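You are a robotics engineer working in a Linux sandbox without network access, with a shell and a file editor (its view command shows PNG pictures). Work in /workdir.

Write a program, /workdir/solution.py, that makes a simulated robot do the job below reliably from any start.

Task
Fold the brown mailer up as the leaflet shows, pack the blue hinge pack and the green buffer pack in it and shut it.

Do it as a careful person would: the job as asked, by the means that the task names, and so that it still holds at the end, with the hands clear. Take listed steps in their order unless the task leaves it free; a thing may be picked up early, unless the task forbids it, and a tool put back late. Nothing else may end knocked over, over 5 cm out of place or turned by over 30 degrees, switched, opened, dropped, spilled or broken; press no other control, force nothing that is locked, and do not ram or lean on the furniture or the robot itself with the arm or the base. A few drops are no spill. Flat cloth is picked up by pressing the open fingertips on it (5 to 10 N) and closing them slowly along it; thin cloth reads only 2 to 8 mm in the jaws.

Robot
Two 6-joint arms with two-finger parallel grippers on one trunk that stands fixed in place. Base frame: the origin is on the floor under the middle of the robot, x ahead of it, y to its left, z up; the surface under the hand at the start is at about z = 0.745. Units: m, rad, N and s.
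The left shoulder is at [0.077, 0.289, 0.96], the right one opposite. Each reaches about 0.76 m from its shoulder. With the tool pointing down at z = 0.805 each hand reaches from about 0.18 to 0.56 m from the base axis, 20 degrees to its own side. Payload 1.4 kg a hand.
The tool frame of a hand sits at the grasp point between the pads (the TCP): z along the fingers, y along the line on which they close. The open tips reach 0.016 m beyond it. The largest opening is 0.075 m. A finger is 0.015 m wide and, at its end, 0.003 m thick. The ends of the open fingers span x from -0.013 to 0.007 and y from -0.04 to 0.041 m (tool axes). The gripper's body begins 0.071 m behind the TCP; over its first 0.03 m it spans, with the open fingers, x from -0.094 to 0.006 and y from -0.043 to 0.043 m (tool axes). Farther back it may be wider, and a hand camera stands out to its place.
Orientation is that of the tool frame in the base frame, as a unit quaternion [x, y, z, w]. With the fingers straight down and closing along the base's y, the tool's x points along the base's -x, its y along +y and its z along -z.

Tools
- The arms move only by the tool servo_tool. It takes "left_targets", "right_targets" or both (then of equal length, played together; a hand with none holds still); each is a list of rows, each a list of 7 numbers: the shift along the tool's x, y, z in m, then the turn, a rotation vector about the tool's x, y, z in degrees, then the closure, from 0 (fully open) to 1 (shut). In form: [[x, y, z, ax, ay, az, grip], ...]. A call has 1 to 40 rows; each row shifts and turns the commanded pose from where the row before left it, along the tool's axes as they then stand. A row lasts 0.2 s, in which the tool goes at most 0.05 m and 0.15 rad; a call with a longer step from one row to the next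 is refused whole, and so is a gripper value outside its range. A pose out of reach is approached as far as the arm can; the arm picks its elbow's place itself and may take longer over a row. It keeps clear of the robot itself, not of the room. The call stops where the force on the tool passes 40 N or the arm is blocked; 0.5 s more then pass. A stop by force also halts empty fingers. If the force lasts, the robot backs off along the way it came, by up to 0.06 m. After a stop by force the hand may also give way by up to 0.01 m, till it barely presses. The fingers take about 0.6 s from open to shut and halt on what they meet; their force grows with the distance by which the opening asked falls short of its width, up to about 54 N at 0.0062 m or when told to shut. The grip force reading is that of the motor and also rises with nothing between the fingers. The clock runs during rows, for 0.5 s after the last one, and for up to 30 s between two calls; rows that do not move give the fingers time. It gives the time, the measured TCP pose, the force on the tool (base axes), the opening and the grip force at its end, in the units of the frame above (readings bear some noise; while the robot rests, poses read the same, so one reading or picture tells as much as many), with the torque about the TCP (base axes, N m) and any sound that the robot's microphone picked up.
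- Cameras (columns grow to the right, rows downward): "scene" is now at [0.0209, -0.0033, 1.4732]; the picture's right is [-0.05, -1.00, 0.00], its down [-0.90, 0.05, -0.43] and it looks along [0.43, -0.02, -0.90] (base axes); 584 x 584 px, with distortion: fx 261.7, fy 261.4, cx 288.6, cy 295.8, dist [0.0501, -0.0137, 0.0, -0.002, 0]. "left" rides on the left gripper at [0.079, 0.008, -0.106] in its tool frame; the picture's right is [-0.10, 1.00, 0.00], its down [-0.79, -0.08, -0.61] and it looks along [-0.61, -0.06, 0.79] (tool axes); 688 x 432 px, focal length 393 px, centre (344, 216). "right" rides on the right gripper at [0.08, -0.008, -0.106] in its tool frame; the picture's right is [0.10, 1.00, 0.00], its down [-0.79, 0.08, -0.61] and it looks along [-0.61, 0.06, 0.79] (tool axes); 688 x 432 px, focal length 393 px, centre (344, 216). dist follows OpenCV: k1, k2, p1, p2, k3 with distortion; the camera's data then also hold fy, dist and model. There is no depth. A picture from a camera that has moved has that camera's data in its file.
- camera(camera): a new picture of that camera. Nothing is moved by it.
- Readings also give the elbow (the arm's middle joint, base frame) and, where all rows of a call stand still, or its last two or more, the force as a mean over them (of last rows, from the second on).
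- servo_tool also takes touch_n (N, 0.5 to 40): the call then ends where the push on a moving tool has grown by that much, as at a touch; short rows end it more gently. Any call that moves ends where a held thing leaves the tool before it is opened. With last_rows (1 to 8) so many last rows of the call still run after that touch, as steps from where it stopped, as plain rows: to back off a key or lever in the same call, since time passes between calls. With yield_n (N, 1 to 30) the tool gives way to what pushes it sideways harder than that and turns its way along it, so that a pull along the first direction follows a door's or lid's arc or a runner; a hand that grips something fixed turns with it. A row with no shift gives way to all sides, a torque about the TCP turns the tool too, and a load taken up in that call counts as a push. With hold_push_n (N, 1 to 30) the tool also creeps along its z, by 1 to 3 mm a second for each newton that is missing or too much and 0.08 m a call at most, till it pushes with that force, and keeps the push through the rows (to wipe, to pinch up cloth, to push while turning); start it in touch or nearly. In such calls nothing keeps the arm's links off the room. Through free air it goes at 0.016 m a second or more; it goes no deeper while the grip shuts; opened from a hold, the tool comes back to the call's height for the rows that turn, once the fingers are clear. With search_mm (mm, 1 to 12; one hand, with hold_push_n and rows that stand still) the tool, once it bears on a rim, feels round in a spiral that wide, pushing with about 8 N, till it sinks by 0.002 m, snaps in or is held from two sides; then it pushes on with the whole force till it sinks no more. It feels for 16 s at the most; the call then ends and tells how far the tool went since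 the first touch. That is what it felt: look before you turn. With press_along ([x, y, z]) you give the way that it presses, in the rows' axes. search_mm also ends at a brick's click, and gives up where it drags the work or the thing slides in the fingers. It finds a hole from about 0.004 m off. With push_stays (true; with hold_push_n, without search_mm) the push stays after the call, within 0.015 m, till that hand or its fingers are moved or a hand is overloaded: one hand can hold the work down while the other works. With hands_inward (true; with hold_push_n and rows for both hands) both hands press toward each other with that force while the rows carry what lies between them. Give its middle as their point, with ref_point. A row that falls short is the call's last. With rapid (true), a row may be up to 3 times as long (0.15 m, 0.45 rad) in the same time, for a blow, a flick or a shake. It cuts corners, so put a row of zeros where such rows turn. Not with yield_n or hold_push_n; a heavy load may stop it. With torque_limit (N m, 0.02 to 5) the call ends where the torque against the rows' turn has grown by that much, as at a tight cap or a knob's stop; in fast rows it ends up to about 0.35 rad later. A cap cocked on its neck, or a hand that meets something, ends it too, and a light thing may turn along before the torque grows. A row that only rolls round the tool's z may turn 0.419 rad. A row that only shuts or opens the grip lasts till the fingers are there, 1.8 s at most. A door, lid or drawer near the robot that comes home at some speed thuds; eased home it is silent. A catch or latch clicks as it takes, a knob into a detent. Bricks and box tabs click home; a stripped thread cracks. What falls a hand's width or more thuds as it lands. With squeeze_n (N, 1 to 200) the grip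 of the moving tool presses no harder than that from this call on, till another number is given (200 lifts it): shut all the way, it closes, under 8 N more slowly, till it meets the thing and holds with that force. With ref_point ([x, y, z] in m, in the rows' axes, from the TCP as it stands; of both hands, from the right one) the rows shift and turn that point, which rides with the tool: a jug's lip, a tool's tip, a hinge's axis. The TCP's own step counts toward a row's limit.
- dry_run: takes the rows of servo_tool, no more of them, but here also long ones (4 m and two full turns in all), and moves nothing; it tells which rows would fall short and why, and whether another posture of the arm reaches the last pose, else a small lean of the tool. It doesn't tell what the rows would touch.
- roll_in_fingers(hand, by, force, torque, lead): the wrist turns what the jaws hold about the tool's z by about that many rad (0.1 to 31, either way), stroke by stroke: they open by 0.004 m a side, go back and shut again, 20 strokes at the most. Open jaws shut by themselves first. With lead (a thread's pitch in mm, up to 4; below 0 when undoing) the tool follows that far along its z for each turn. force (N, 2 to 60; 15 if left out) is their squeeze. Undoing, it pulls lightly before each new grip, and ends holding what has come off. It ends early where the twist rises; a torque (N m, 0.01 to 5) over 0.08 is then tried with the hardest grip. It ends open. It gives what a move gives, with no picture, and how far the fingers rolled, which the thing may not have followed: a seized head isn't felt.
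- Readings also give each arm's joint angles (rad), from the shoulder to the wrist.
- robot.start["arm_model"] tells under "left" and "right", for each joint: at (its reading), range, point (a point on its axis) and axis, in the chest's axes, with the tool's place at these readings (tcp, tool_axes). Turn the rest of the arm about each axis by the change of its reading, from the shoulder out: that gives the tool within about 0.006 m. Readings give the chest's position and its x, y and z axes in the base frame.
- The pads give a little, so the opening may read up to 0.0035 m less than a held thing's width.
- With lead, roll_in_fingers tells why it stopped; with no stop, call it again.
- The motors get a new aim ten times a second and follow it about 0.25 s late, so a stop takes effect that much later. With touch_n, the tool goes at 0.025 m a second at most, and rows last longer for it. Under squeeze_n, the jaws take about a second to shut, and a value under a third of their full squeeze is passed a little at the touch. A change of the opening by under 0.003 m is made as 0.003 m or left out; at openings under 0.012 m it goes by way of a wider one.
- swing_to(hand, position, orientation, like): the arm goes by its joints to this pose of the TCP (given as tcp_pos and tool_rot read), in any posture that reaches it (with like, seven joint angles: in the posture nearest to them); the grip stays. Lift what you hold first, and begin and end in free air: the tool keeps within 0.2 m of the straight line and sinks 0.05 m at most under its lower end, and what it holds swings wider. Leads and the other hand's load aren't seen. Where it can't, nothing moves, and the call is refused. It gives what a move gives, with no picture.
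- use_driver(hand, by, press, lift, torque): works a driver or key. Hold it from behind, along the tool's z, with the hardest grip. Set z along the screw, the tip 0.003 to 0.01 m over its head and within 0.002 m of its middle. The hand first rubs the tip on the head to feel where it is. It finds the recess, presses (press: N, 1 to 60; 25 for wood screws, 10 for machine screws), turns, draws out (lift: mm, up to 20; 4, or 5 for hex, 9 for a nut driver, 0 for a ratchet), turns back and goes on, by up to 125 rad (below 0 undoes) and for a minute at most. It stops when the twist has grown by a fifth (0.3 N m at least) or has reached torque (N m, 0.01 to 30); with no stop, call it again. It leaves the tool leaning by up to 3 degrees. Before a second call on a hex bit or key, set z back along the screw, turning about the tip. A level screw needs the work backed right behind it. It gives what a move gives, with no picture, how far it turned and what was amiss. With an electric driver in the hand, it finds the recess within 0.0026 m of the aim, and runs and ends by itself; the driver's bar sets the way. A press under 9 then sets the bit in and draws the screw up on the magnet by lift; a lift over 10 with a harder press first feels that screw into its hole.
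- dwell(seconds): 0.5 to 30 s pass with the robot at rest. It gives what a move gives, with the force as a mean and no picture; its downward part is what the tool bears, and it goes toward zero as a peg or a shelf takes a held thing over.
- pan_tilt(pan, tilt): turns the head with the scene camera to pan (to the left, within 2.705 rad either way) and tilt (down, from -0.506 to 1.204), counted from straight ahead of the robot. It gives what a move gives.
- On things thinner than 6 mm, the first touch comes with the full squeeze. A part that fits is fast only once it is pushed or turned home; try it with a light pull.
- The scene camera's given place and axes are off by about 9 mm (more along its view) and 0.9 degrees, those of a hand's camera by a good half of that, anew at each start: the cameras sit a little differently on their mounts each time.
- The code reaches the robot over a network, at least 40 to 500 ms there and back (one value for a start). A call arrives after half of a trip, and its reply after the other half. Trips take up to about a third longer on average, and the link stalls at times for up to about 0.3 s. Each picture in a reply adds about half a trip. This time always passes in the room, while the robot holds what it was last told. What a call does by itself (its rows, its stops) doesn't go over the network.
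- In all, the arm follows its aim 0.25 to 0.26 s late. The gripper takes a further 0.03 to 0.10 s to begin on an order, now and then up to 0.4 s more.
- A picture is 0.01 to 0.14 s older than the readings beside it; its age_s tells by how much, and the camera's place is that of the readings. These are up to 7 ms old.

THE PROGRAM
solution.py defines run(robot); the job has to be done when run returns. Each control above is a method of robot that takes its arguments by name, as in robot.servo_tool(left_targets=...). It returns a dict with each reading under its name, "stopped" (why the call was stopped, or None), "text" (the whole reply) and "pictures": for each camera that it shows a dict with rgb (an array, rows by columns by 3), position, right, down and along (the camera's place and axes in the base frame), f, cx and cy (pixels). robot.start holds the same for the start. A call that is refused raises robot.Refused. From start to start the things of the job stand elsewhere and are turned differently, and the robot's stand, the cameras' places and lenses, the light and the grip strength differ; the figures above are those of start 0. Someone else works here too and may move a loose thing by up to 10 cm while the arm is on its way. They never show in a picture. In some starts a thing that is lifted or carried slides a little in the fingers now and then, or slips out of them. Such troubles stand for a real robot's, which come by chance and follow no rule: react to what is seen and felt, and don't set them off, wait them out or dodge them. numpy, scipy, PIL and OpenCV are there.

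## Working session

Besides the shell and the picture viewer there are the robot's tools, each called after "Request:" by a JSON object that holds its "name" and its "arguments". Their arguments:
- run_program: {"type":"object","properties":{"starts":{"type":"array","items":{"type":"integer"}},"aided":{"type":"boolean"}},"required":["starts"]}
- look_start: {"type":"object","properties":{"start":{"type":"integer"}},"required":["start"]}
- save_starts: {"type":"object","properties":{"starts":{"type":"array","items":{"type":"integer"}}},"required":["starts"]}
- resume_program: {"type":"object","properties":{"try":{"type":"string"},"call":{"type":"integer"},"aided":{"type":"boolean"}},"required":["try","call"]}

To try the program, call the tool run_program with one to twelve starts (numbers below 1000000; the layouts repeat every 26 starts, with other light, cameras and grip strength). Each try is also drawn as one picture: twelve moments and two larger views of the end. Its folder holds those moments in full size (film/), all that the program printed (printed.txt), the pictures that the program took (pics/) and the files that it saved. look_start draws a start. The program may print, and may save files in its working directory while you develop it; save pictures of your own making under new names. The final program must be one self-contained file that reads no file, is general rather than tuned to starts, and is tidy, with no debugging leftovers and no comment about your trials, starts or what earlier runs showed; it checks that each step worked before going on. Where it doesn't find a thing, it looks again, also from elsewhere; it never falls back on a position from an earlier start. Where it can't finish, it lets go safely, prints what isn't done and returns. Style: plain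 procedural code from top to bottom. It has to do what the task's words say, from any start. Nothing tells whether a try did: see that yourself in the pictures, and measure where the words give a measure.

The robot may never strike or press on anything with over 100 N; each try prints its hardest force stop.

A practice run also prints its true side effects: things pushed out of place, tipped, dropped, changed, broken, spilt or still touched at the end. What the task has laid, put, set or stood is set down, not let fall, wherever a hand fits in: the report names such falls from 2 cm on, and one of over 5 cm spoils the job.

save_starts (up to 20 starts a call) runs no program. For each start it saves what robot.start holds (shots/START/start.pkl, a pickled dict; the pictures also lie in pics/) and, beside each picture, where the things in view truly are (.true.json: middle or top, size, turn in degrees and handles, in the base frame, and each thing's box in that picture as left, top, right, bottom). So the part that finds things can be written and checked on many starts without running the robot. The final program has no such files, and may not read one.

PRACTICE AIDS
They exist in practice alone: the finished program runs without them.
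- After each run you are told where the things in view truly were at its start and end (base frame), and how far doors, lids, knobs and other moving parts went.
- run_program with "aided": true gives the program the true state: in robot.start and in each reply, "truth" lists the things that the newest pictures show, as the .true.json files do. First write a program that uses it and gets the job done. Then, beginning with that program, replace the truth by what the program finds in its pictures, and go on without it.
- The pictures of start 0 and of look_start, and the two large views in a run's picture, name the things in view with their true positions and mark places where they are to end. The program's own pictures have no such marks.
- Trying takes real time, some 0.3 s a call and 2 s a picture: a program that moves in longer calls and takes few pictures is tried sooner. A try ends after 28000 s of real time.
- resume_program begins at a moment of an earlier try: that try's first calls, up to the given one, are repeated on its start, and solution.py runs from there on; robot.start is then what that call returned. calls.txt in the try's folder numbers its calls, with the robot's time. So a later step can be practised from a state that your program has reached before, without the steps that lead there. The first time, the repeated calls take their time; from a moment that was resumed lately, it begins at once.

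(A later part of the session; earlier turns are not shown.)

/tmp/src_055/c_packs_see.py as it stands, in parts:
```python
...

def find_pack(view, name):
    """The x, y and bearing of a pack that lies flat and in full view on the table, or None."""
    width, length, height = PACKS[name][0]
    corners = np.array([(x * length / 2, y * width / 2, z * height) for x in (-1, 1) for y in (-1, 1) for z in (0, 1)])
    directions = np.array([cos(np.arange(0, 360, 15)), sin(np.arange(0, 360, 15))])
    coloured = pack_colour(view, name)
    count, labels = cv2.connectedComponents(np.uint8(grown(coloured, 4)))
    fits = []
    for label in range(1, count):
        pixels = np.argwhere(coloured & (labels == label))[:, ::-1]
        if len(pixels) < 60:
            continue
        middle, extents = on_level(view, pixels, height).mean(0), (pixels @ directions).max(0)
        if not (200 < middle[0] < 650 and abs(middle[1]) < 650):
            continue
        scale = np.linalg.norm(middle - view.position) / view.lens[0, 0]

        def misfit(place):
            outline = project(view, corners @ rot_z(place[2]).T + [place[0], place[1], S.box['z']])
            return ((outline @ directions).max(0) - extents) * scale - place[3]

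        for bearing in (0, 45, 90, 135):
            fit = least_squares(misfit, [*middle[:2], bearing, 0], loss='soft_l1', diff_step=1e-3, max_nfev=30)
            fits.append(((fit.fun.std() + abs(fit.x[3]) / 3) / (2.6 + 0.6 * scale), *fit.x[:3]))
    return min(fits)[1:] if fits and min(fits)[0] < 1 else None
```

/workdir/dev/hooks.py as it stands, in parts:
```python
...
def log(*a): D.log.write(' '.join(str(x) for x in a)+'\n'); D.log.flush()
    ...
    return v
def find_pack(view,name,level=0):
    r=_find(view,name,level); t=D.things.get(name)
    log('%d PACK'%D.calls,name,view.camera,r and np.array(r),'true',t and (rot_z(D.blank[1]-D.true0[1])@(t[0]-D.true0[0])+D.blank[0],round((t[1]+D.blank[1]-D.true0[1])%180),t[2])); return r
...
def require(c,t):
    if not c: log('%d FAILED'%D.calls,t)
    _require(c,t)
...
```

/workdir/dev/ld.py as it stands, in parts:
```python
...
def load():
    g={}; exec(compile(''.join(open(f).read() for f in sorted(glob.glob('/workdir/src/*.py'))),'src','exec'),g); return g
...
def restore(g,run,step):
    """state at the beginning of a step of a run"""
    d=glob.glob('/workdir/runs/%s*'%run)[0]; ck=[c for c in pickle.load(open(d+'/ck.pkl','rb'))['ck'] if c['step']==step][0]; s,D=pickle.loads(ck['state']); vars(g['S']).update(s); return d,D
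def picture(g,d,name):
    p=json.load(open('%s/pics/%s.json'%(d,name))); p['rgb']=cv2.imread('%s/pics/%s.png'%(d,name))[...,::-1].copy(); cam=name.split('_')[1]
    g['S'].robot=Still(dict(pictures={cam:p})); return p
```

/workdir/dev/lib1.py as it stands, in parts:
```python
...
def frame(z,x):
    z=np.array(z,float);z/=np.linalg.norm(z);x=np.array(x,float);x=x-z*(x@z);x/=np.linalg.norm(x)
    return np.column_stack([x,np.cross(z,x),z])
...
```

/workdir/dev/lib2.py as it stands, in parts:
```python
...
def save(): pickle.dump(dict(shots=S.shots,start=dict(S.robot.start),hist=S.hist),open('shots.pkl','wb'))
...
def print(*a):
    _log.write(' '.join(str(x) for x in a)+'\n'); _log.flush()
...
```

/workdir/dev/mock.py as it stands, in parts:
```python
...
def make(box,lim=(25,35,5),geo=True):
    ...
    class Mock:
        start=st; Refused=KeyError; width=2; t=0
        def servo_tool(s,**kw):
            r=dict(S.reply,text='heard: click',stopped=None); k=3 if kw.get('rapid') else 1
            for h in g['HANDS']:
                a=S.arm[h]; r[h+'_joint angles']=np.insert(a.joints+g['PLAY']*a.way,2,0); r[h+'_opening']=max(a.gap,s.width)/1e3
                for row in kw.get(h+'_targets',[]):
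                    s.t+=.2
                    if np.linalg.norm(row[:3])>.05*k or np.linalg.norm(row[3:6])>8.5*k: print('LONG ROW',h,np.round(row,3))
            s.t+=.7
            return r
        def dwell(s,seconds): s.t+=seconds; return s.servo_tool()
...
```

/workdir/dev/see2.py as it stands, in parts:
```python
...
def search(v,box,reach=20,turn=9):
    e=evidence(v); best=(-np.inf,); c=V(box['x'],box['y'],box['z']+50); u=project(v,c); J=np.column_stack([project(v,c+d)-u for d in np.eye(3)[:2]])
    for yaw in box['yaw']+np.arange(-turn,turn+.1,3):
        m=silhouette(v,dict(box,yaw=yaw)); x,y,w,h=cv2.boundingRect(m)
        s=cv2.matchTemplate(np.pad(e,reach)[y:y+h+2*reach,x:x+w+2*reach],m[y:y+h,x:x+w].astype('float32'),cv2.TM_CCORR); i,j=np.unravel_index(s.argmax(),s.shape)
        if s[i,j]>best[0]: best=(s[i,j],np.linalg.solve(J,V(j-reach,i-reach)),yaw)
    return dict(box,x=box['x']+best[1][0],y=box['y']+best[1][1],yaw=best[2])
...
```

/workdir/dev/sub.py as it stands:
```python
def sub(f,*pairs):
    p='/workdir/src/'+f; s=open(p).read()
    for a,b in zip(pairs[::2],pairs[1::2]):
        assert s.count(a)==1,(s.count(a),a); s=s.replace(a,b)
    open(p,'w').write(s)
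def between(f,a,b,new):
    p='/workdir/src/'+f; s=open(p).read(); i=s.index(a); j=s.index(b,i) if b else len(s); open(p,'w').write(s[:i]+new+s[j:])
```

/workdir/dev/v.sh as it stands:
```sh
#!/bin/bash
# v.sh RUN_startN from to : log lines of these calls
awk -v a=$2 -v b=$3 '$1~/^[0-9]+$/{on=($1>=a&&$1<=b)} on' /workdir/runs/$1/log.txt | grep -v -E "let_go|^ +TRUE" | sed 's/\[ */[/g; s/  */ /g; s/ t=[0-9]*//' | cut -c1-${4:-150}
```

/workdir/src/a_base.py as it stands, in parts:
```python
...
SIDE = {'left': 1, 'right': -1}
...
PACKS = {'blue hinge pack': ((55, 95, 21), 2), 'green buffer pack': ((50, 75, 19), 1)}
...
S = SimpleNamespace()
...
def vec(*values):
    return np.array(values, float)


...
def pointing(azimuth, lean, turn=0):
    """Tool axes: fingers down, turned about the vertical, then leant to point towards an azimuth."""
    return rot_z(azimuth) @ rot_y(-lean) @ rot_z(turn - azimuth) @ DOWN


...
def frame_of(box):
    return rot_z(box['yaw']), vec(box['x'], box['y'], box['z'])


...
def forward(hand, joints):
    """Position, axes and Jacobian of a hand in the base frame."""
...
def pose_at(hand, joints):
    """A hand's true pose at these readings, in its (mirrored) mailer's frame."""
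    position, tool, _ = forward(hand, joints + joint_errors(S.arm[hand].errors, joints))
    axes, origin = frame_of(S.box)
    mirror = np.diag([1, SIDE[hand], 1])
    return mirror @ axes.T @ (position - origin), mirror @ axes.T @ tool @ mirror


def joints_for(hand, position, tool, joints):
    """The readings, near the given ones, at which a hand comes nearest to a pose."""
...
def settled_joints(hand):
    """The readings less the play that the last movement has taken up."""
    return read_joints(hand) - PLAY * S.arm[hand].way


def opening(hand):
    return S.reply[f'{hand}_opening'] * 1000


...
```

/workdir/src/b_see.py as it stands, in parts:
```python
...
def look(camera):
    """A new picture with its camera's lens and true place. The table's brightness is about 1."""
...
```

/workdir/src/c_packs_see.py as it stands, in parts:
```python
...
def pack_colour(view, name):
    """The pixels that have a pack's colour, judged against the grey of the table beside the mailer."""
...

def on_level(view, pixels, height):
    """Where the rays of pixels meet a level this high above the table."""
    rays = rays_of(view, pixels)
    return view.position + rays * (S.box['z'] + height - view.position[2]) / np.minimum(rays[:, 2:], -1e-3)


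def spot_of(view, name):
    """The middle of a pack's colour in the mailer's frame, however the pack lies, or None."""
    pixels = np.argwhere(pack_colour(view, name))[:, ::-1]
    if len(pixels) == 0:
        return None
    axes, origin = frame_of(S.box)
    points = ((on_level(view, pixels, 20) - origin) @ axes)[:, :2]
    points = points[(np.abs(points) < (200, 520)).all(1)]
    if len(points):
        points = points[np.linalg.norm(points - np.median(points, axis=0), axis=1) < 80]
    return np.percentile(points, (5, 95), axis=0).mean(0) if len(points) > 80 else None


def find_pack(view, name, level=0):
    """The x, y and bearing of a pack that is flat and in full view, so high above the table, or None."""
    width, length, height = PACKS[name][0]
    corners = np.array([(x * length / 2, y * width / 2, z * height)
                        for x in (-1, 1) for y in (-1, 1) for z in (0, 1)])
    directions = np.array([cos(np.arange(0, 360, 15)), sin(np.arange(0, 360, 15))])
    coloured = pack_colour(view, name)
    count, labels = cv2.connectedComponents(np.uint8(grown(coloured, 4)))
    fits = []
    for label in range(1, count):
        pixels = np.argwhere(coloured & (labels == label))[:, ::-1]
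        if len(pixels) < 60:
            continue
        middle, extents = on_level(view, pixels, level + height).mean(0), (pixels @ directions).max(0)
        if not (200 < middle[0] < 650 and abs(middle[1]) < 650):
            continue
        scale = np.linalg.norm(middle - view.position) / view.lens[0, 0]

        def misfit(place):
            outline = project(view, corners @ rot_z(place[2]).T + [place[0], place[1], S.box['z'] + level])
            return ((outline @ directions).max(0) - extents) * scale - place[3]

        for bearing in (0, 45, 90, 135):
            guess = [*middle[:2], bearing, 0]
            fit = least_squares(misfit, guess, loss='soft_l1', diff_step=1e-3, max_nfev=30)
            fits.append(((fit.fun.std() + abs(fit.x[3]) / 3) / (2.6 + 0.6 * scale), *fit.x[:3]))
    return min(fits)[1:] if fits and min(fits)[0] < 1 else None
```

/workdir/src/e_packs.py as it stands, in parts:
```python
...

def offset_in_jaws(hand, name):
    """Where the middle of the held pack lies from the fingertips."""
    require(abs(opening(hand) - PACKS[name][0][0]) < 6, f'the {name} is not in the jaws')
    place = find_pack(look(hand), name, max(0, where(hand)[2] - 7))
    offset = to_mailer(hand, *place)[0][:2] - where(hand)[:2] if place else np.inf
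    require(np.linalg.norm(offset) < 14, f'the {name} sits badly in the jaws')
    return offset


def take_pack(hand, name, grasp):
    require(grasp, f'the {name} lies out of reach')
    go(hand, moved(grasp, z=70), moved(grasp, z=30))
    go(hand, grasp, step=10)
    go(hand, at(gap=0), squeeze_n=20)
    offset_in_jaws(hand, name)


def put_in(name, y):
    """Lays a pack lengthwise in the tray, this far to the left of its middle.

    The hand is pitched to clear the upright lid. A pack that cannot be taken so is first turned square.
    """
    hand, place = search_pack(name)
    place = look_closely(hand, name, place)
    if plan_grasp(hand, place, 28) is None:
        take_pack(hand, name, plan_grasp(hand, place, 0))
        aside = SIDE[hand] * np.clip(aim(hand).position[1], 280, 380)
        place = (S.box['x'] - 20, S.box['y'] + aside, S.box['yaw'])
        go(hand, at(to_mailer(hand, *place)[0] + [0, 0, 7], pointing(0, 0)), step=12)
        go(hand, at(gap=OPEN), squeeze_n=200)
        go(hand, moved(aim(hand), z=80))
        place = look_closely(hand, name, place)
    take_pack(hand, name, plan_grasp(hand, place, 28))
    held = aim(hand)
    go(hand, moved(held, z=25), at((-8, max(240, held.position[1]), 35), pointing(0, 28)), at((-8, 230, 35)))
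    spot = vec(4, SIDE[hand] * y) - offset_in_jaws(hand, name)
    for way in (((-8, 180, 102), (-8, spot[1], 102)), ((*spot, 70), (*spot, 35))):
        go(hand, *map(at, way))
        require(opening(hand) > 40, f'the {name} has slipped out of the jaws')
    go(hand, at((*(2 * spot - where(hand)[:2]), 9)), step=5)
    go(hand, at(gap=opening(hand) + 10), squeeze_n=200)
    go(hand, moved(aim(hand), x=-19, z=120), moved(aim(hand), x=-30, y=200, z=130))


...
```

```bash
cd /workdir; grep ADJUST runs/073_start50/log.txt | cut -c1-600;  dev/v.sh 073_start50 50 100 140 | grep -v "TRUE"; echo ...;  dev/v.sh 073_start50 172 206 140 | grep -v "TRUE"
```

```text
ADJUST 20 misfit 1.22 {'x': np.float64(375.8), 'y': np.float64(143.5), 'z': np.float64(744.3), 'yaw': np.float64(3.8)} (array([375., 125., 746.]), 0.0, 0) ('left', array([-3.9, -0.6,  0.7,  2.1, -1.4, -0.1,  0.3, -0.5, -0. , -0.4,  0.1,  0. , -4.3,  2.6,  3.4, -0.1, -0.2,  0. ])) ('right', array([ 4.3,  1.1, -1.8, -4.6,  2.8, -2.9, -0.2,  0.2, -0.3, -0.5, -0. , -0. , -6. , -4.6,  6.2, -0.1,  0.4, -0. ]))
58 SURVEY raise_end_walls:2 at 376 144 3.8 moved 0 -0 q=0.96 miss=10 extra=7 
59 l bear_on:2 [19 31 13] e [-1 1 -1] 0 F [1 0 0] op 0 | box [0 0 0] -0 
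60 l bear_on:3 [18 32 3] e [-2 2 0] 1 F [1 0 15] op 0 | box [0 0 0] -0 
61 r flick:11 [96 132 28] e [1 -2 3] 0 F [2 1 0] op 75 | box [0 0 0] -0 
62 r flick:12 [93 136 8] e [-2 2 -6] 1 F [-3 -1 4] op 75 | box [0 0 0] -0 
63 r flick:14 [79 135 -14] e [-16 30 -22] 7 F [3 -4 1] op 75 | box [0 0 0] -0 
65 r flick:16 [96 95 56] e [1 0 5] 1 F [1 1 -1] op 75 | box [0 0 0] -0 
67 r flick:20 [90 147 71] e [-5 3 -12] 2 F [4 1 -1] op 75 | box [0 0 0] -0 
68 r flick:11 [101 132 29] e [6 -2 4] 2 F [0 0 -1] op 75 | box [0 0 0] -0 
69 r flick:12 [95 137 9] e [0 3 -5] 1 F [-2 -1 5] op 75 | box [0 0 0] -0 
70 r flick:14 [84 131 -10] e [-11 26 -19] 6 F [2 -3 -1] op 75 | box [1 2 0] -0 rbe=2
72 r flick:16 [97 89 63] e [2 -6 12] 2 F [0 1 0] op 75 | box [1 2 0] -0 rbe=0
74 r flick:20 [97 143 87] e [2 -2 4] 1 F [-5 -2 0] op 75 | box [1 2 0] -0 
75 r flick:11 [93 135 24] e [-2 1 -1] 0 F [-4 -2 0] op 75 | box [1 2 0] -0 
76 r flick:12 [94 136 9] e [-1 2 -4] 1 F [2 1 2] op 75 | box [1 2 0] -0 
77 r flick:14 [69 137 -17] e [-26 32 -27] 10 F [-1 -2 0] op 75 | box [1 2 0] -0 rbe=6
79 r flick:16 [95 92 61] e [0 -3 9] 1 F [1 1 0] op 75 | box [1 2 0] -0 rbe=1
81 r flick:20 [96 144 82] e [1 -1 -1] 0 F [2 1 0] op 75 | box [1 2 0] -0 
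82 r flick:21 [105 69 86] e [11 -6 23] 4 F [0 0 0] op 75 | box [1 2 0] -0 
83 wait 2 | box [1 2 0] -0 
84 r flick:23 [91 156 89] e [-4 1 1] 1 F [3 0 1] op 75 | box [1 2 0] -0 
85 r bend_up_back_ear:6 [110 134 26] e [1 -1 2] 0 F [1 0 0] op 38 | box [1 2 0] -0 
86 r bend_up_back_ear:7 [110 135 25] e [1 -1 1] 0 F [0 -1 1] op 0 | box [1 2 0] -0 
87 r bend_up_back_ear:9 [110 176 95] e [2 -2 1] 0 F [1 0 0] op 38 | box [1 2 0] -0 
88 r flick:11 [93 133 21] e [-2 -1 -4] 1 F [-5 -3 -1] op 75 | box [1 2 0] -0 
89 r flick:12 [93 135 9] e [-2 1 -5] 1 F [-2 -2 4] op 75 | box [1 2 0] -0 
90 r flick:14 [86 116 -13] e [-9 11 -22] 4 F [2 1 -1] op 75 | box [2 2 0] 1 
92 r flick:16 [97 92 64] e [2 -2 13] 1 F [-1 0 2] op 75 | box [2 2 0] 1 
94 r flick:20 [91 147 77] e [-4 2 -6] 2 F [3 1 -1] op 75 | box [2 2 0] 1 
95 r flick:11 [95 133 26] e [0 0 1] 0 F [-5 -3 -1] op 75 | box [2 2 0] 1 
96 r flick:12 [93 136 9] e [-2 3 -5] 1 F [-3 -1 5] op 75 | box [2 2 0] 1 
97 r flick:14 [96 107 12] e [1 2 3] 2 F [0 -1 1] op 75 | box [3 3 0] 2 
99 r flick:16 [92 95 49] e [-3 1 -2] 1 F [1 0 -2] op 75 | box [3 3 0] 2 
...
173 r flick:16 [92 94 53] e [-3 -1 2] 0 F [0 0 0] op 75 | box [4 5 0] 3 rbe=45
175 r flick:20 [98 142 92] e [3 -3 9] 1 F [-4 -1 0] op 75 | box [4 5 0] 3 rbe=28
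176 r flick:11 [100 128 39] e [5 -6 15] 2 F [-2 -1 1] op 75 | box [4 5 0] 3 
177 r flick:12 [92 135 9] e [-3 1 -5] 1 F [2 1 2] op 75 | box [4 5 0] 3 
178 r flick:14 [93 106 10] e [-2 1 1] 1 F [1 -1 0] op 75 | box [4 5 0] 3 rbe=46
 ! 180 ["right hand out of reach, approached as far as the arm can: row 1 (row 1: the arm can't take that pose from this posture; short by 0
181 r flick:16 [95 93 50] e [4 -1 11] 1 F [-2 -1 2] op 75 SHORT 13 | box [4 5 0] 3 rbe=40
183 r flick:20 [97 144 86] e [2 0 3] 1 F [-5 -3 -1] op 75 | box [4 5 0] 3 rbe=28
184 r flick:11 [99 131 36] e [4 -2 11] 2 F [-1 -1 2] op 75 | box [4 5 0] 3 
185 r flick:12 [92 137 9] e [-3 3 -4] 1 F [-1 0 6] op 74 | box [4 5 0] 3 
186 r flick:14 [90 110 -9] e [-5 5 -18] 2 F [3 0 0] op 75 | box [4 5 0] 3 
188 r flick:16 [92 95 51] e [-3 1 -1] 1 F [2 1 -1] op 75 | box [4 5 0] 3 rbe=45
190 r flick:20 [97 143 86] e [2 -1 4] 1 F [-5 -1 0] op 75 | box [4 5 0] 3 rbe=28
191 r flick:21 [105 68 86] e [11 -7 23] 4 F [1 -1 0] op 75 | box [4 5 0] 3 
192 wait 2 | box [4 5 0] 3 
193 r flick:23 [95 156 89] e [0 1 1] 0 F [-1 0 -2] op 75 | box [4 5 0] 3 
194 r bend_up_back_ear:6 [107 135 26] e [-1 -1 2] 0 F [-3 0 0] op 38 | box [4 5 0] 3 
195 r bend_up_back_ear:7 [109 135 26] e [0 0 2] 1 F [-3 -2 0] op 2 | box [4 5 0] 3 rbe=36
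196 l lift_off:3 [21 46 135] e [1 -1 1] 0 F [0 -2 -1] op 0 | box [4 6 1] 3 
199 r bend_up_back_ear:13 [56 136 27] e [3 0 3] 1 F [3 0 -1] op 2 | box [-46 7 1] 2 
200 r bend_up_back_ear:15 [108 178 54] e [-1 1 -1] 0 F [1 0 0] op 38 | box [10 7 1] 2 rbe=28
201 r park:6 [-69 534 186] e [-3 -3 0] 1 F [0 0 0] op 73 | box [10 7 1] 2 
203 SURVEY raise_end_walls:5 at 330 147 5.7 moved 9 7 q=0.77 miss=0 extra=18 rbe=36 
204 r raise_back_wall:3 [103 138 17] e [-6 1 -8] 2 F [0 -1 0] op 39 SHORT 3 | box [0 1 1] 0 
205 r raise_back_wall:4 [116 134 35] e [8 -3 11] 3 F [0 1 0] op 0 | box [0 1 1] 0 
205 FAILED the back ear is not in the jaws
```

```bash
cd /workdir; ls runs/073_start50/film runs/073_start27/pics/351* runs/073_start33/pics/301*; python3 -c "
from PIL import Image
a=Image.open('runs/073_start27/pics/351_right.png'); b=Image.open('runs/073_start33/pics/301_left.png')
m=Image.new('RGB',(1376,432)); m.paste(a,(0,0)); m.paste(b,(688,0)); m.save('/tmp/m.png')"; ls runs/073_start27/pics | tail -30 | head -12; grep -h "flick:14\|flick:21" runs/073_start39/log.txt runs/063_start24/log.txt | head -12 | cut -c1-140
```

```text
runs/073_start27/pics/351_left.json
runs/073_start27/pics/351_left.png

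runs/073_start50/film:
00_0s.png
01_37s.png
02_79s.png
03_135s.png
04_192s.png
05_273s.png
06_384s.png
07_486s.png
08_604s.png
09_720s.png
10_792s.png
11_894s.png
401_scene.json
401_scene.png
403_right.json
403_right.png
407_right.json
407_right.png
419_scene.json
419_scene.png
420_scene.json
420_scene.png
422_right.json
422_right.png
63 t=113 r flick:14 [ 98 128  15] e [ 4 23  6] 4 F [ 1 -4  7] op 75  | box [0 0 0] 0 
67 t=121 r flick:21 [91 78 63] e [0 1 0] 0 F [ 1 -1  0] op 75 SHORT 4 | box [0 0 0] 0 rbe=9
75 t=140 r flick:14 [ 97 126   9] e [ 2 21  0] 3 F [ 1 -4  6] op 75  | box [0 0 0] 0 
79 t=148 r flick:21 [90 84 55] e [-1  7 -8] 2 F [ 0  0 -1] op 75 SHORT 4 | box [0 0 0] 0 rbe=71
170 t=446 r flick:14 [ -3 233   2] e [-3 25 -1] 4 F [-1 -7  4] op 30  | box [-1 -1  0] -0 
174 t=451 r flick:21 [ -2 199  64] e [-2 21 -2] 5 F [-1 -4  2] op 30  | box [-1 -1  0] -0 rI=18 rO=0 rT=41
248 t=652 l flick:14 [  1 232   5] e [ 1 23 -1] 5 F [1 6 2] op 30  | box [-2 -1  1] -0 
252 t=657 l flick:21 [  4 191  67] e [ 4 14  1] 3 F [2 4 0] op 30  | box [ 0 -2  0] -0 lI=19 lO=0 lT=46
55 t=116 r flick:14 [ 89 129   3] e [ -6  24 -11] 5 F [ 3 -3  4] op 75  | box [0 0 0] 0 
59 t=122 r flick:21 [104  69  82] e [ 9 -6 18] 4 F [-1  0  1] op 75  | box [0 0 0] 0 rbe=15
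67 t=142 r flick:14 [ 98 120  14] e [ 3 15  0] 3 F [ 3 -1  7] op 75  | box [0 0 0] 0 
71 t=148 r flick:21 [102  75  80] e [ 7  0 17] 2 F [-1 -3  1] op 75  | box [0 0 0] 0 rbe=77ls: cannot access 'runs/073_start33/pics/301*': No such file or directory
Traceback (most recent call last):
  File "<string>", line 3, in <module>
    a=Image.open('runs/073_start27/pics/351_right.png'); b=Image.open('runs/073_start33/pics/301_left.png')
FileNotFoundError: [Errno 2] No such file or directory: 'runs/073_start27/pics/351_right.png'
```

```bash
cd /workdir; python3 -c "
from PIL import Image
import glob
fa=sorted(glob.glob('runs/073_start27/pics/*_right.png'))[-1]; fb=sorted(glob.glob('runs/073_start33/pics/*_left.png'))[-1]; print(fa,fb)
a=Image.open(fa); b=Image.open(fb)
m=Image.new('RGB',(1376,432)); m.paste(a,(0,0)); m.paste(b,(688,0)); m.save('/tmp/m.png')"; cat dev/ld.py
```

```text
runs/073_start27/pics/460_right.png runs/073_start33/pics/412_left.png
# loads the sources offline
import pickle,glob,json,numpy as np,cv2
np.set_printoptions(precision=1,suppress=True,linewidth=200)
def load():
    g={}; exec(compile(''.join(open(f).read() for f in sorted(glob.glob('/workdir/src/*.py'))),'src','exec'),g); return g
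class Still:
    def __init__(s,start): s.start=start; s.pic=start['pictures']
    def camera(s,camera): return dict(pictures=s.pic)
def restore(g,run,step):
    """state at the beginning of a step of a run"""
    d=glob.glob('/workdir/runs/%s*'%run)[0]; ck=[c for c in pickle.load(open(d+'/ck.pkl','rb'))['ck'] if c['step']==step][0]; s,D=pickle.loads(ck['state']); vars(g['S']).update(s); return d,D
def picture(g,d,name):
    p=json.load(open('%s/pics/%s.json'%(d,name))); p['rgb']=cv2.imread('%s/pics/%s.png'%(d,name))[...,::-1].copy(); cam=name.split('_')[1]
    g['S'].robot=Still(dict(pictures={cam:p})); return p
```

View /tmp/m.png

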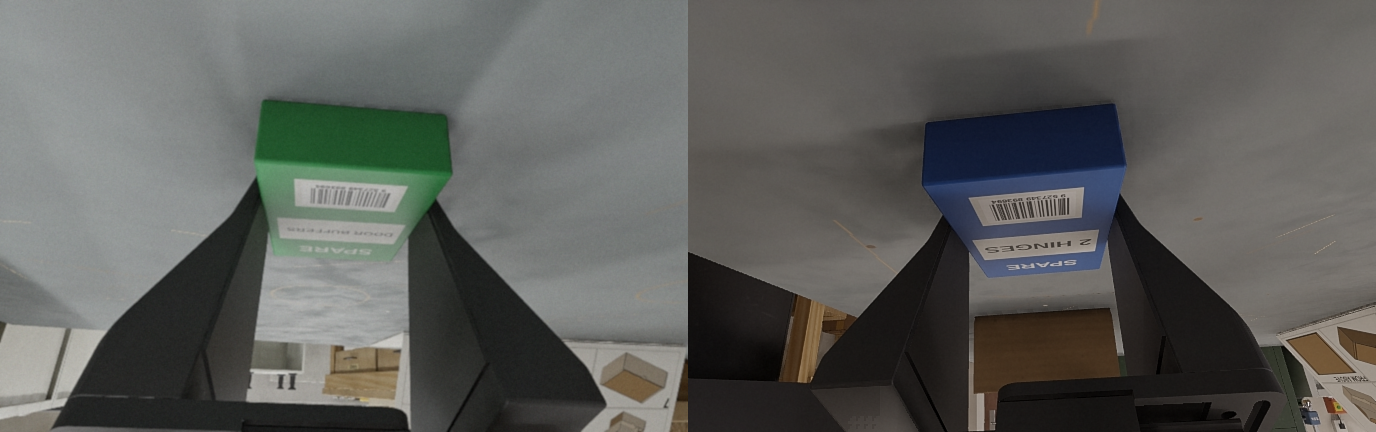

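```bash
cd /workdir; python3 - <<'E'
import sys; sys.path.insert(0,'dev')
from sub import *
between('c_packs_see.py',"def spot_of(","def find_pack(",'''def coloured_points(view, name, height):
    """Where a pack's colour is seen on a level this high above the table, in the mailer's frame."""
    pixels = np.argwhere(pack_colour(view, name))[:, ::-1]
    axes, origin = frame_of(S.box)
    return (on_level(view, pixels, height) - origin) @ axes if len(pixels) else np.zeros((0, 3))


def spot_of(view, name):
    """The middle of a pack's colour in the mailer's frame, however the pack lies, or None."""
    points = coloured_points(view, name, 20)[:, :2]
    points = points[(np.abs(points) < (200, 520)).all(1)]
    if len(points):
        points = points[np.linalg.norm(points - np.median(points, axis=0), axis=1) < 80]
    return np.percentile(points, (5, 95), axis=0).mean(0) if len(points) > 80 else None


''')
sub('c_packs_see.py','''def find_pack(view, name, level=0):
    """The x, y and bearing of a pack that is flat and in full view, so high above the table, or None."""''','''def find_pack(view, name):
    """The x, y and bearing of a pack that lies flat on the table and in full view, or None."""''',
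"on_level(view, pixels, level + height)","on_level(view, pixels, height)","S.box['z'] + level])","S.box['z']])")
between('e_packs.py',"def offset_in_jaws(","def take_pack(",'''def offset_in_jaws(hand, name):
    """How far the middle of the held pack lies ahead of the fingertips, judged by its near end."""
    width, length, _ = PACKS[name][0]
    require(abs(opening(hand) - width) < 6, f'the {name} is not in the jaws')
    position, tool = pose_at(hand, settled_joints(hand))
    points = coloured_points(look(hand), name, max(0, position[2] - 5)) * [1, SIDE[hand], 1] - position
    ahead = points[np.abs(points @ tool[:, 1]) < width / 3] @ np.cross(tool[:, 1], [0, 0, 1])
    offset = np.percentile(ahead, 1) + length / 2 if len(ahead) > 500 else np.inf
    require(abs(offset) < 14, f'the {name} sits badly in the jaws')
    return offset


''')
sub('e_packs.py',"spot = vec(4, SIDE[hand] * y) - offset_in_jaws(hand, name)","spot = vec(4 - offset_in_jaws(hand, name), SIDE[hand] * y)")
E
sed -i 's/def find_pack(view,name,level=0):/def find_pack(view,name):/; s/r=_find(view,name,level)/r=_find(view,name)/' dev/hooks.py
cat > dev/t5.py <<'E'
import sys,re; sys.path.insert(0,'/workdir/dev')
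from ld import *
g=load(); S=g['S']
for d in sorted(glob.glob('/workdir/runs/073*')):
    L=open(d+'/log.txt').read().split('\n'); idx=[i for i,l in enumerate(L) if re.match(r'\d+ PACK .* pack (left|right) ',l)]
    if not idx: continue
    restore(g,d.split('/')[-1],8); pics=sorted([p.split('/')[-1][:-4] for p in glob.glob(d+'/pics/*.png') if 'scene' not in p])
    n=sum(' LID ' in l for l in L); pics=pics[:len(pics)-n][-len(idx):]; out=[]
    for i,p in zip(idx,pics):
        if 'INJAWS' not in L[i+1] and 'badly' not in L[i+1]: continue
        name=re.match(r'\d+ PACK (.* pack)',L[i])[1]; hand=p.split('_')[1]; j=picture(g,d,p); arm=S.arm[hand]
        z=int(re.search(r'\[ *-?\d+ +-?\d+ +(-?\d+)\]',L[i-1])[1]); pitch=28 if j['along'][2]>-0.6 else 0
        q=g['joints_for'](hand,np.array([0,300,z],float),g['pointing'](0,pitch),arm.home); arm.way=np.zeros(6)
        S.reply={hand+'_joint angles':np.insert(q,2,0),hand+'_opening':g['PACKS'][name][0][0]/1e3}
        g['require']=lambda c,t:None
        t=re.search(r'true \[ *(\S+) +(\S+)',L[i+1])
        out.append('%.0f/%s'%(g['offset_in_jaws'](hand,name),'%.0f,%.0f'%(float(t[1]),float(t[2])) if t else '?'))
    print(d[-7:],*out)
E
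python3 dev/t5.py
```

```text
start26 3/4,-3 4/3,-2 0/2,-1 1/2,-0 1/2,-1
start27 2/4,-4 2/2,-3 3/1,-3 1/? 4/? 4/? 6/? 3/?
start28 5/6,-1 6/5,-1 6/6,-3 7/5,-2
start29 3/4,-2 5/3,-1 5/6,-2 7/5,-1
start30 4/4,0 5/2,-1 1/2,0 3/3,-1 4/3,-2
start31 2/2,-0 3/-1,-0 4/-1,0 4/-2,1 5/-1,1
start32 5/5,-4 6/4,-2 4/2,0 5/2,0
start33 5/? 5/? 4/? 5/? 4/?
start35 -2/0,-3 -2/-1,-1 2/3,-3 3/1,-1
start39 1/-0,1 3/2,1 4/2,0 5/6,-4 5/6,-3
start46 1/2,-2 1/1,-2 3/3,-2 3/2,0
```

```bash
cd /workdir; for d in runs/063_start24 runs/063_start13 runs/073*; do echo -n "$d "; grep ADJUST $d/log.txt | sed 's/np.float64//g; s/array//g; s/ADJUST//' | awk '{print}' | tr -s ' ' | python3 -c "
import sys,re
for l in sys.stdin:
    n=[float(x) for x in re.findall(r'-?\d+\.?\d*',l)]; print(n[1],n[2:6],n[6:8],'L',n[11:17],'R',n[29:35])"; done
```

```text
runs/063_start24 1.52 [375.0, 141.4, 744.7, 3.5] [375.0, 125.0] L [-3.7, -0.4, 0.5, 2.3, -1.4, -0.2] R [4.2, 0.5, -1.3, -4.5, 3.0, -2.4]
runs/063_start13 1.21 [442.9, 112.2, 744.3, -2.5] [425.0, 125.0] L [1.8, -0.6, 0.1, -5.4, -0.7, -1.2] R [-2.3, 1.2, -1.1, 1.5, 1.6, 4.0]
runs/073_start26 0.97 [330.0, -27.4, 744.6, -0.6] [325.0, -25.0] L [0.4, 0.4, -0.4, -0.9, 0.2, -0.5] R [-1.4, -0.2, 0.4, -0.2, -1.9, -0.2]
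runs/073_start27 1.06 [423.1, -6.4, 744.8, 3.5] [425.0, -25.0] L [-3.6, 0.3, 0.5, 5.1, 0.1, 2.1] R [3.5, -0.4, 0.0, -2.8, 1.4, -0.1]
runs/073_start28 1.07 [383.7, -21.6, 744.8, 0.8] [375.0, -25.0] L [-0.9, 0.0, -0.1, -0.0, 0.8, 4.0] R [0.7, -0.1, -0.4, -1.8, 0.5, 1.4]
runs/073_start29 1.21 [389.9, 29.2, 744.4, 0.9] [375.0, 25.0] L [-1.0, 0.3, -0.7, -1.1, 0.5, 1.0] R [0.7, 0.6, -1.2, -2.6, 0.1, -4.6]
runs/073_start30 0.92 [315.6, 77.3, 744.6, 0.9] [325.0, 75.0] L [-0.7, 0.0, 0.3, 3.0, -0.3, -0.2] R [1.2, -0.2, 0.4, 0.8, 0.7, -3.1]
runs/073_start31 1.01 [303.4, 79.9, 744.4, 1.3] [292.0, 75.0] L [-0.8, -0.1, -0.1, -1.2, 1.8, 1.9] R [1.4, 0.3, -1.0, -4.0, 0.1, -1.8]
runs/073_start32 0.98 [373.8, -88.2, 744.7, -2.2] [375.0, -75.0] L [2.0, 0.2, -0.7, -1.8, -0.1, -0.1] R [-2.4, -0.0, -0.0, 2.6, -0.6, -4.2]
runs/073_start33 1.23 [420.1, 27.5, 744.5, 0.2] [425.0, 25.0] L [0.2, 0.2, -0.0, 1.9, 1.3, -2.4] R [0.9, 0.8, -1.0, 2.3, 1.6, -1.9]
runs/073_start35 1.32 [417.2, -6.2, 744.6, 2.8] [425.0, -25.0] L [-2.0, 1.3, -0.7, 6.5, 2.6, -0.6] R [3.3, 0.5, -0.9, -0.2, 1.4, -0.4]
runs/073_start39 1.29 [442.3, 112.0, 744.2, -2.4] [425.0, 125.0] L [1.8, -0.7, 0.3, -5.4, -0.7, -1.0] R [-2.3, 1.1, -0.9, 1.5, 1.6, 4.1]
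runs/073_start46 1.06 [435.0, -23.4, 744.4, 0.5] [425.0, -25.0] L [-0.5, 0.4, -0.7, -0.5, 0.3, 1.1] R [0.3, 0.1, -0.4, -1.9, 0.1, -1.7]
runs/073_start50 1.22 [375.8, 143.5, 744.3, 3.8] [375.0, 125.0] L [-3.9, -0.6, 0.7, 2.1, -1.4, -0.1] R [4.3, 1.1, -1.8, -4.6, 2.8, -2.9]
```

View /workdir/runs/073_start50/film/03_135s.png

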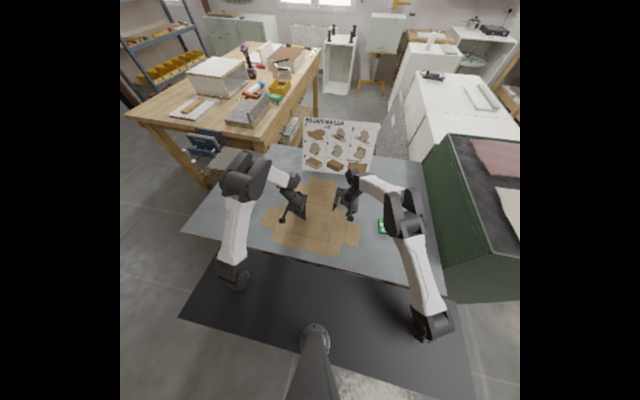

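```bash
cd /workdir; cat > dev/t6.py <<'E'
import sys,re; sys.path.insert(0,'/workdir/dev')
from ld import *
np.set_printoptions(precision=2)
g=load(); S=g['S']; globals().update({k:v for k,v in g.items() if not k.startswith('__')})
for run in ('073_start50','073_start39','073_start29','073_start27'):
    restore(g,run,1); hand=S.lead; arm=S.arm[hand]; print(run,hand,{k:round(S.box[k]) for k in ('x','y','yaw')}); 
    if run.endswith('50'): print(arm.limits.T)
    tool=pointing(-90,20); q=arm.home
    for inward,z in ((-4,50),(-4,1),(25,0),(35,42),(56,51)):
        p=vec(95,165-inward,z)-tool[:,1]*75/2; q=joints_for(hand,p,tool,q); pp,R=pose_at(hand,q); J=forward(hand,q)[2].copy(); J[3:]*=200
        print(p.round(),q,'miss %.1f'%np.linalg.norm(pp-p),'smin %.0f'%np.linalg.svd(J)[1][-1])
E
python3 dev/t6.py
```

```text
073_start50 right {'x': 376, 'y': 144, 'yaw': 4}
[[-2.55 -1.51  0.06 -1.51  0.06 -2.03]
 [ 2.99  2.03  3.02  1.51  3.08  2.03]]
[ 95. 134.  63.] [0.43 1.22 0.57 1.29 1.21 0.51] miss 0.0 smin 20
[ 95. 134.  14.] [0.43 1.25 0.7  1.12 1.21 0.51] miss 0.0 smin 28
[ 95. 105.  13.] [0.47 1.42 0.36 1.28 1.21 0.56] miss 0.0 smin 8
[95. 95. 55.] [0.49 1.39 0.27 1.37 1.22 0.59] miss 0.2 smin 2
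[95. 74. 64.] [0.52 1.37 0.27 1.33 1.22 0.64] miss 0.4 smin 2
073_start39 right {'x': 442, 'y': 112, 'yaw': -2}
[ 95. 134.  63.] [0.43 1.37 0.25 1.28 1.23 0.4 ] miss 0.3 smin 1
[ 95. 134.  14.] [0.43 1.47 0.25 1.21 1.23 0.4 ] miss 0.2 smin 1
[ 95. 105.  13.] [0.47 1.47 0.25 1.14 1.24 0.46] miss 0.5 smin 1
[95. 95. 55.] [0.49 1.36 0.33 1.15 1.24 0.48] miss 4.2 smin 6
[95. 74. 64.] [0.52 1.34 0.33 1.12 1.25 0.53] miss 5.5 smin 6
073_start29 right {'x': 390, 'y': 29, 'yaw': 1}
[ 95. 134.  63.] [0.27 0.96 1.08 1.06 1.23 0.36] miss 0.0 smin 48
[ 95. 134.  14.] [0.27 1.03 1.15 0.92 1.23 0.36] miss 0.0 smin 50
[ 95. 105.  13.] [0.32 1.07 1.08 0.93 1.24 0.42] miss 0.0 smin 47
[95. 95. 55.] [0.34 1.02 1.   1.05 1.24 0.44] miss 0.0 smin 44
[95. 74. 64.] [0.38 1.05 0.91 1.1  1.25 0.48] miss 0.0 smin 39
073_start27 left {'x': 423, 'y': -6, 'yaw': 3}
[ 95. 134.  63.] [0.27 1.02 0.96 0.97 1.23 0.25] miss 0.0 smin 41
[ 95. 134.  14.] [0.27 1.08 1.03 0.83 1.23 0.25] miss 0.0 smin 44
[ 95. 105.  13.] [0.32 1.12 0.96 0.84 1.24 0.3 ] miss 0.0 smin 41
[95. 95. 55.] [0.34 1.09 0.86 0.97 1.24 0.32] miss 0.0 smin 36
[95. 74. 64.] [0.38 1.12 0.75 1.03 1.25 0.36] miss 0.0 smin 30
```

```bash
cd /workdir; cat > dev/t7.py <<'E'
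# near-straight elbows and joint limits, for each layout's measured arm errors
import sys; sys.path.insert(0,'/workdir/dev')
from mock import *
import re,collections
runs={}
for d in sorted(glob.glob('/workdir/runs/0[5-9][0-9]_start*/ck.pkl')):
    k=int(re.search(r'start(\d+)',d)[1])%26
    ck=[c for c in pickle.load(open(d,'rb'))['ck'] if c['step']==1 and c['tag']=='step']
    if ck: runs[k]=pickle.loads(ck[0]['state'])[0]
pickle.dump(runs,open('/tmp/layouts.pkl','wb'))
for k in (eval(sys.argv[1]) if len(sys.argv)>1 else sorted(runs)):
    s=runs[k]; b=s['box']; g=make((b['x'],b['y'],b['yaw']),lim=(-1,-1,-99),geo=False); S=g['S']; S.lead=s['lead']
    for h in g['HANDS']: S.arm[h].errors=s['arm'][h].errors
    bad=collections.OrderedDict(); rt=g['rows_to']
    def rows_to(h,q,*a):
        f=sys._getframe(1)
        while f.f_code.co_name in ('plan','go','go2','pinch','lift_off'): f=f.f_back
        lim=S.arm[h].limits; m=np.minimum(q-lim[:,0],lim[:,1]-q); key=f.f_code.co_name+':%d'%(f.f_lineno-f.f_code.co_firstlineno)+h[0]
        if q[2]<0.55: bad[key+' el']=min(bad.get(key+' el',9),round(q[2],2))
        if m.min()<0.01: bad[key+' lim']=int(m.argmin())
        return rt(h,q,*a)
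    g['rows_to']=rows_to; n=[0]; sys.stdout=open('/dev/null','w')
    for name,step,*a in g['STEPS'][1:]:
        n[0]=0
        def pg(gs):
            n[0]+=1
            return -1 if step.__name__=='fold_side_wall' and n[0]==1 else 0
        g['pick_guess']=pg; S.robot.width=2; g['require']=lambda c,t:None; g['look']=lambda c:None; g['likeliest']=lambda v,b:b[0]
        if step.__name__!='pack': step(*a)
    sys.stdout=sys.__stdout__
    print(k,'%.0f %.0f'%(b['x'],b['y']),S.lead,'; '.join('%s %s'%x for x in bad.items()),flush=True)
E
sed -i "s/start=st; Refused=KeyError; width=2; t=0/start=st; Refused=KeyError; width=2; t=0\n        def swing_to(s,**kw): return S.reply/" dev/mock.py; time python3 dev/t7.py 2>&1 | cut -c1-520
```

```text
0 330 -27 left raise_back_wall:3l lim 3; raise_back_wall:8l lim 5; fold_tuck:4l lim 3; fold_tuck:6l lim 3; fold_tuck:8l lim 3; fold_wing:14l lim 5; fold_wing:14r lim 5; tip_lid:5r lim 3
1 423 -6 left raise_back_wall:8l lim 5; fold_tuck:6l lim 3; fold_tuck:8l lim 3; fold_wing:14l lim 5; fold_wing:14r lim 5; tip_lid:5r lim 3
2 384 -22 left raise_back_wall:8l lim 5; fold_tuck:4l lim 3; fold_tuck:6l lim 3; fold_tuck:8l lim 3; fold_wing:14l lim 5; fold_wing:19l lim 5; fold_wing:14r lim 5; tip_lid:5r lim 3
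3 390 29 right raise_back_wall:3r lim 3; raise_back_wall:8r lim 5; fold_tuck:4l lim 3; fold_tuck:6l lim 3; fold_tuck:8l lim 3; fold_wing:14l lim 5; tip_lid:5r lim 3
4 316 77 right push_in_ear:3l lim 3; fold_tuck:4l lim 3; fold_tuck:6l lim 3; fold_tuck:8l lim 3; fold_wing:14l lim 5; tip_lid:5r lim 3
5 303 80 right push_in_ear:3l lim 3; fold_tuck:4l lim 3; fold_tuck:6l lim 3; fold_tuck:8l lim 3; fold_wing:14l lim 5; fold_wing:14r lim 3; tip_lid:5r lim 3
6 374 -88 left raise_back_wall:3l lim 3; push_in_ear:3r lim 3; fold_tuck:4l lim 3; fold_tuck:6l lim 3; fold_tuck:8l lim 3; fold_wing:14l lim 5; tip_lid:5r lim 3
7 420 27 right flick:11r el 0.32; flick:11r lim 3; flick:21r el 0.44; flick:23r el 0.54; raise_back_wall:8r lim 5; fold_tuck:4l lim 3; fold_tuck:6l lim 3; fold_tuck:8l lim 3; fold_wing:14l lim 5; fold_wing:14r lim 5; tip_lid:5r lim 3
8 386 -34 left raise_back_wall:3l lim 3; raise_back_wall:8l lim 5; fold_tuck:4l lim 3; fold_tuck:6l lim 3; fold_tuck:8l lim 3; fold_wing:14l lim 5; fold_wing:14r lim 5; tip_lid:5r lim 3
9 417 -6 left raise_back_wall:8l lim 5; fold_tuck:6l lim 3; fold_tuck:8l lim 3; fold_wing:14l lim 5; fold_wing:14r lim 5; tip_lid:5r lim 3
10 375 -40 left raise_back_wall:3l lim 3; raise_back_wall:4l lim 3; raise_back_wall:8l lim 5; fold_tuck:4l lim 3; fold_tuck:6l lim 3; fold_tuck:8l lim 3; fold_wing:14l lim 5; tip_lid:5r lim 3
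11 373 21 right raise_back_wall:8r lim 5; fold_tuck:4l lim 3; fold_tuck:6l lim 3; fold_tuck:8l lim 3; fold_wing:14l lim 5; fold_wing:14r lim 5; tip_lid:5r lim 3
12 326 124 right push_in_ear:3l lim 3; fold_tuck:4l lim 3; fold_tuck:6l lim 3; fold_tuck:8l lim 3; fold_wing:14l lim 5; fold_wing:14r lim 5; tip_lid:5r lim 3
13 442 112 right flick:11r el 0.25; flick:11r lim 3; flick:12r el 0.25; flick:14r el 0.25; flick:16r el 0.33; flick:20r el 0.25; flick:21r el 0.25; flick:23r el 0.13; bend_up_back_ear:6r el 0.33; push_in_ear:3l lim 3; fold_tuck:4l lim 3; fold_tuck:6l lim 3; fold_tuck:8l lim 3; fold_wing:14l lim 3; fold_wing:14r lim 5; fold_wing:19r lim 5; tip_lid:5r lim 3
14 368 121 right push_in_ear:3l lim 3; push_in_ear:3l el 0.54; fold_tuck:4l lim 3; fold_tuck:6l lim 3; fold_tuck:8l lim 3; fold_wing:14l lim 5; fold_wing:14r lim 5; tip_lid:5r lim 3
15 377 -22 left raise_back_wall:8l lim 5; fold_tuck:4l lim 3; fold_tuck:6l lim 3; fold_tuck:8l lim 3; fold_wing:14l lim 5; fold_wing:14r lim 5; tip_lid:5r lim 3
16 380 65 right push_in_ear:3l lim 3; fold_tuck:4l lim 3; fold_tuck:6l lim 3; fold_tuck:8l lim 3; fold_wing:14l lim 5; tip_lid:5r lim 3
17 431 14 right flick:11r el 0.33; flick:11r lim 3; flick:21r el 0.37; flick:23r el 0.44; raise_back_wall:8r lim 5; fold_tuck:4l lim 3; fold_tuck:6l lim 3; fold_tuck:8l lim 3; fold_wing:14l lim 5; fold_wing:14r lim 5; tip_lid:5r lim 3
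18 383 85 right flick:11r el 0.53; push_in_ear:3l lim 3; fold_tuck:4l lim 3; fold_tuck:6l lim 3; fold_tuck:8l lim 3; fold_wing:14l lim 5; fold_wing:14r lim 5; tip_lid:5r lim 3
19 321 30 right raise_back_wall:3r lim 3; raise_back_wall:8r lim 5; fold_tuck:4l lim 3; fold_tuck:6l lim 3; fold_tuck:8l lim 3; fold_wing:14l lim 5; fold_wing:19l lim 5; fold_wing:14r lim 5; tip_lid:5r lim 3
20 435 -23 left flick:11l lim 3; flick:11l el 0.33; flick:16l el 0.25; flick:20l el 0.33; flick:21l el 0.25; flick:23l el 0.25; raise_back_wall:8l lim 5; fold_tuck:4l lim 3; fold_tuck:6l lim 3; fold_tuck:8l lim 3; fold_wing:14l lim 5; fold_wing:14r lim 5; tip_lid:5r lim 3
21 374 25 right raise_back_wall:8r lim 5; fold_tuck:4l lim 3; fold_tuck:6l lim 3; fold_tuck:8l lim 3; fold_wing:14l lim 5; fold_wing:14r lim 5; tip_lid:5r lim 3
22 373 -84 left push_in_ear:3r lim 3; fold_tuck:4l lim 3; fold_tuck:6l lim 3; fold_tuck:8l lim 3; fold_wing:14l lim 5; fold_wing:14r lim 5; tip_lid:5r lim 3
23 369 -27 left raise_back_wall:3l lim 3; raise_back_wall:8l lim 5; fold_tuck:4l lim 3; fold_tuck:6l lim 3; fold_tuck:8l lim 3; fold_wing:14l lim 5; fold_wing:14r lim 5; tip_lid:5r lim 3
24 376 144 right flick:11r lim 3; flick:11r el 0.35; flick:14r el 0.35; flick:16r el 0.27; flick:20r el 0.35; flick:21r el 0.27; flick:23r el 0.27; raise_back_wall:3r lim 3; raise_back_wall:3r el 0.28; raise_back_wall:4r el 0.28; raise_back_wall:4r lim 3; raise_back_wall:8r el 0.32; push_in_ear:3l lim 3; push_in_ear:3l el 0.5; fold_tuck:4l lim 3; fold_tuck:6l lim 3; fold_tuck:8l lim 3; fold_wing:14l lim 5; fold_wing:14r lim 3; tip_lid:5r lim 3; tip_lid:8r lim 3
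25 386 76 right push_in_ear:3l lim 3; fold_tuck:4l lim 3; fold_tuck:6l lim 3; fold_tuck:8l lim 3; fold_wing:14l lim 5; fold_wing:14r lim 5; tip_lid:5r lim 3
real	3m44.673s
user	3m42.898s
sys	0m0.315s
```

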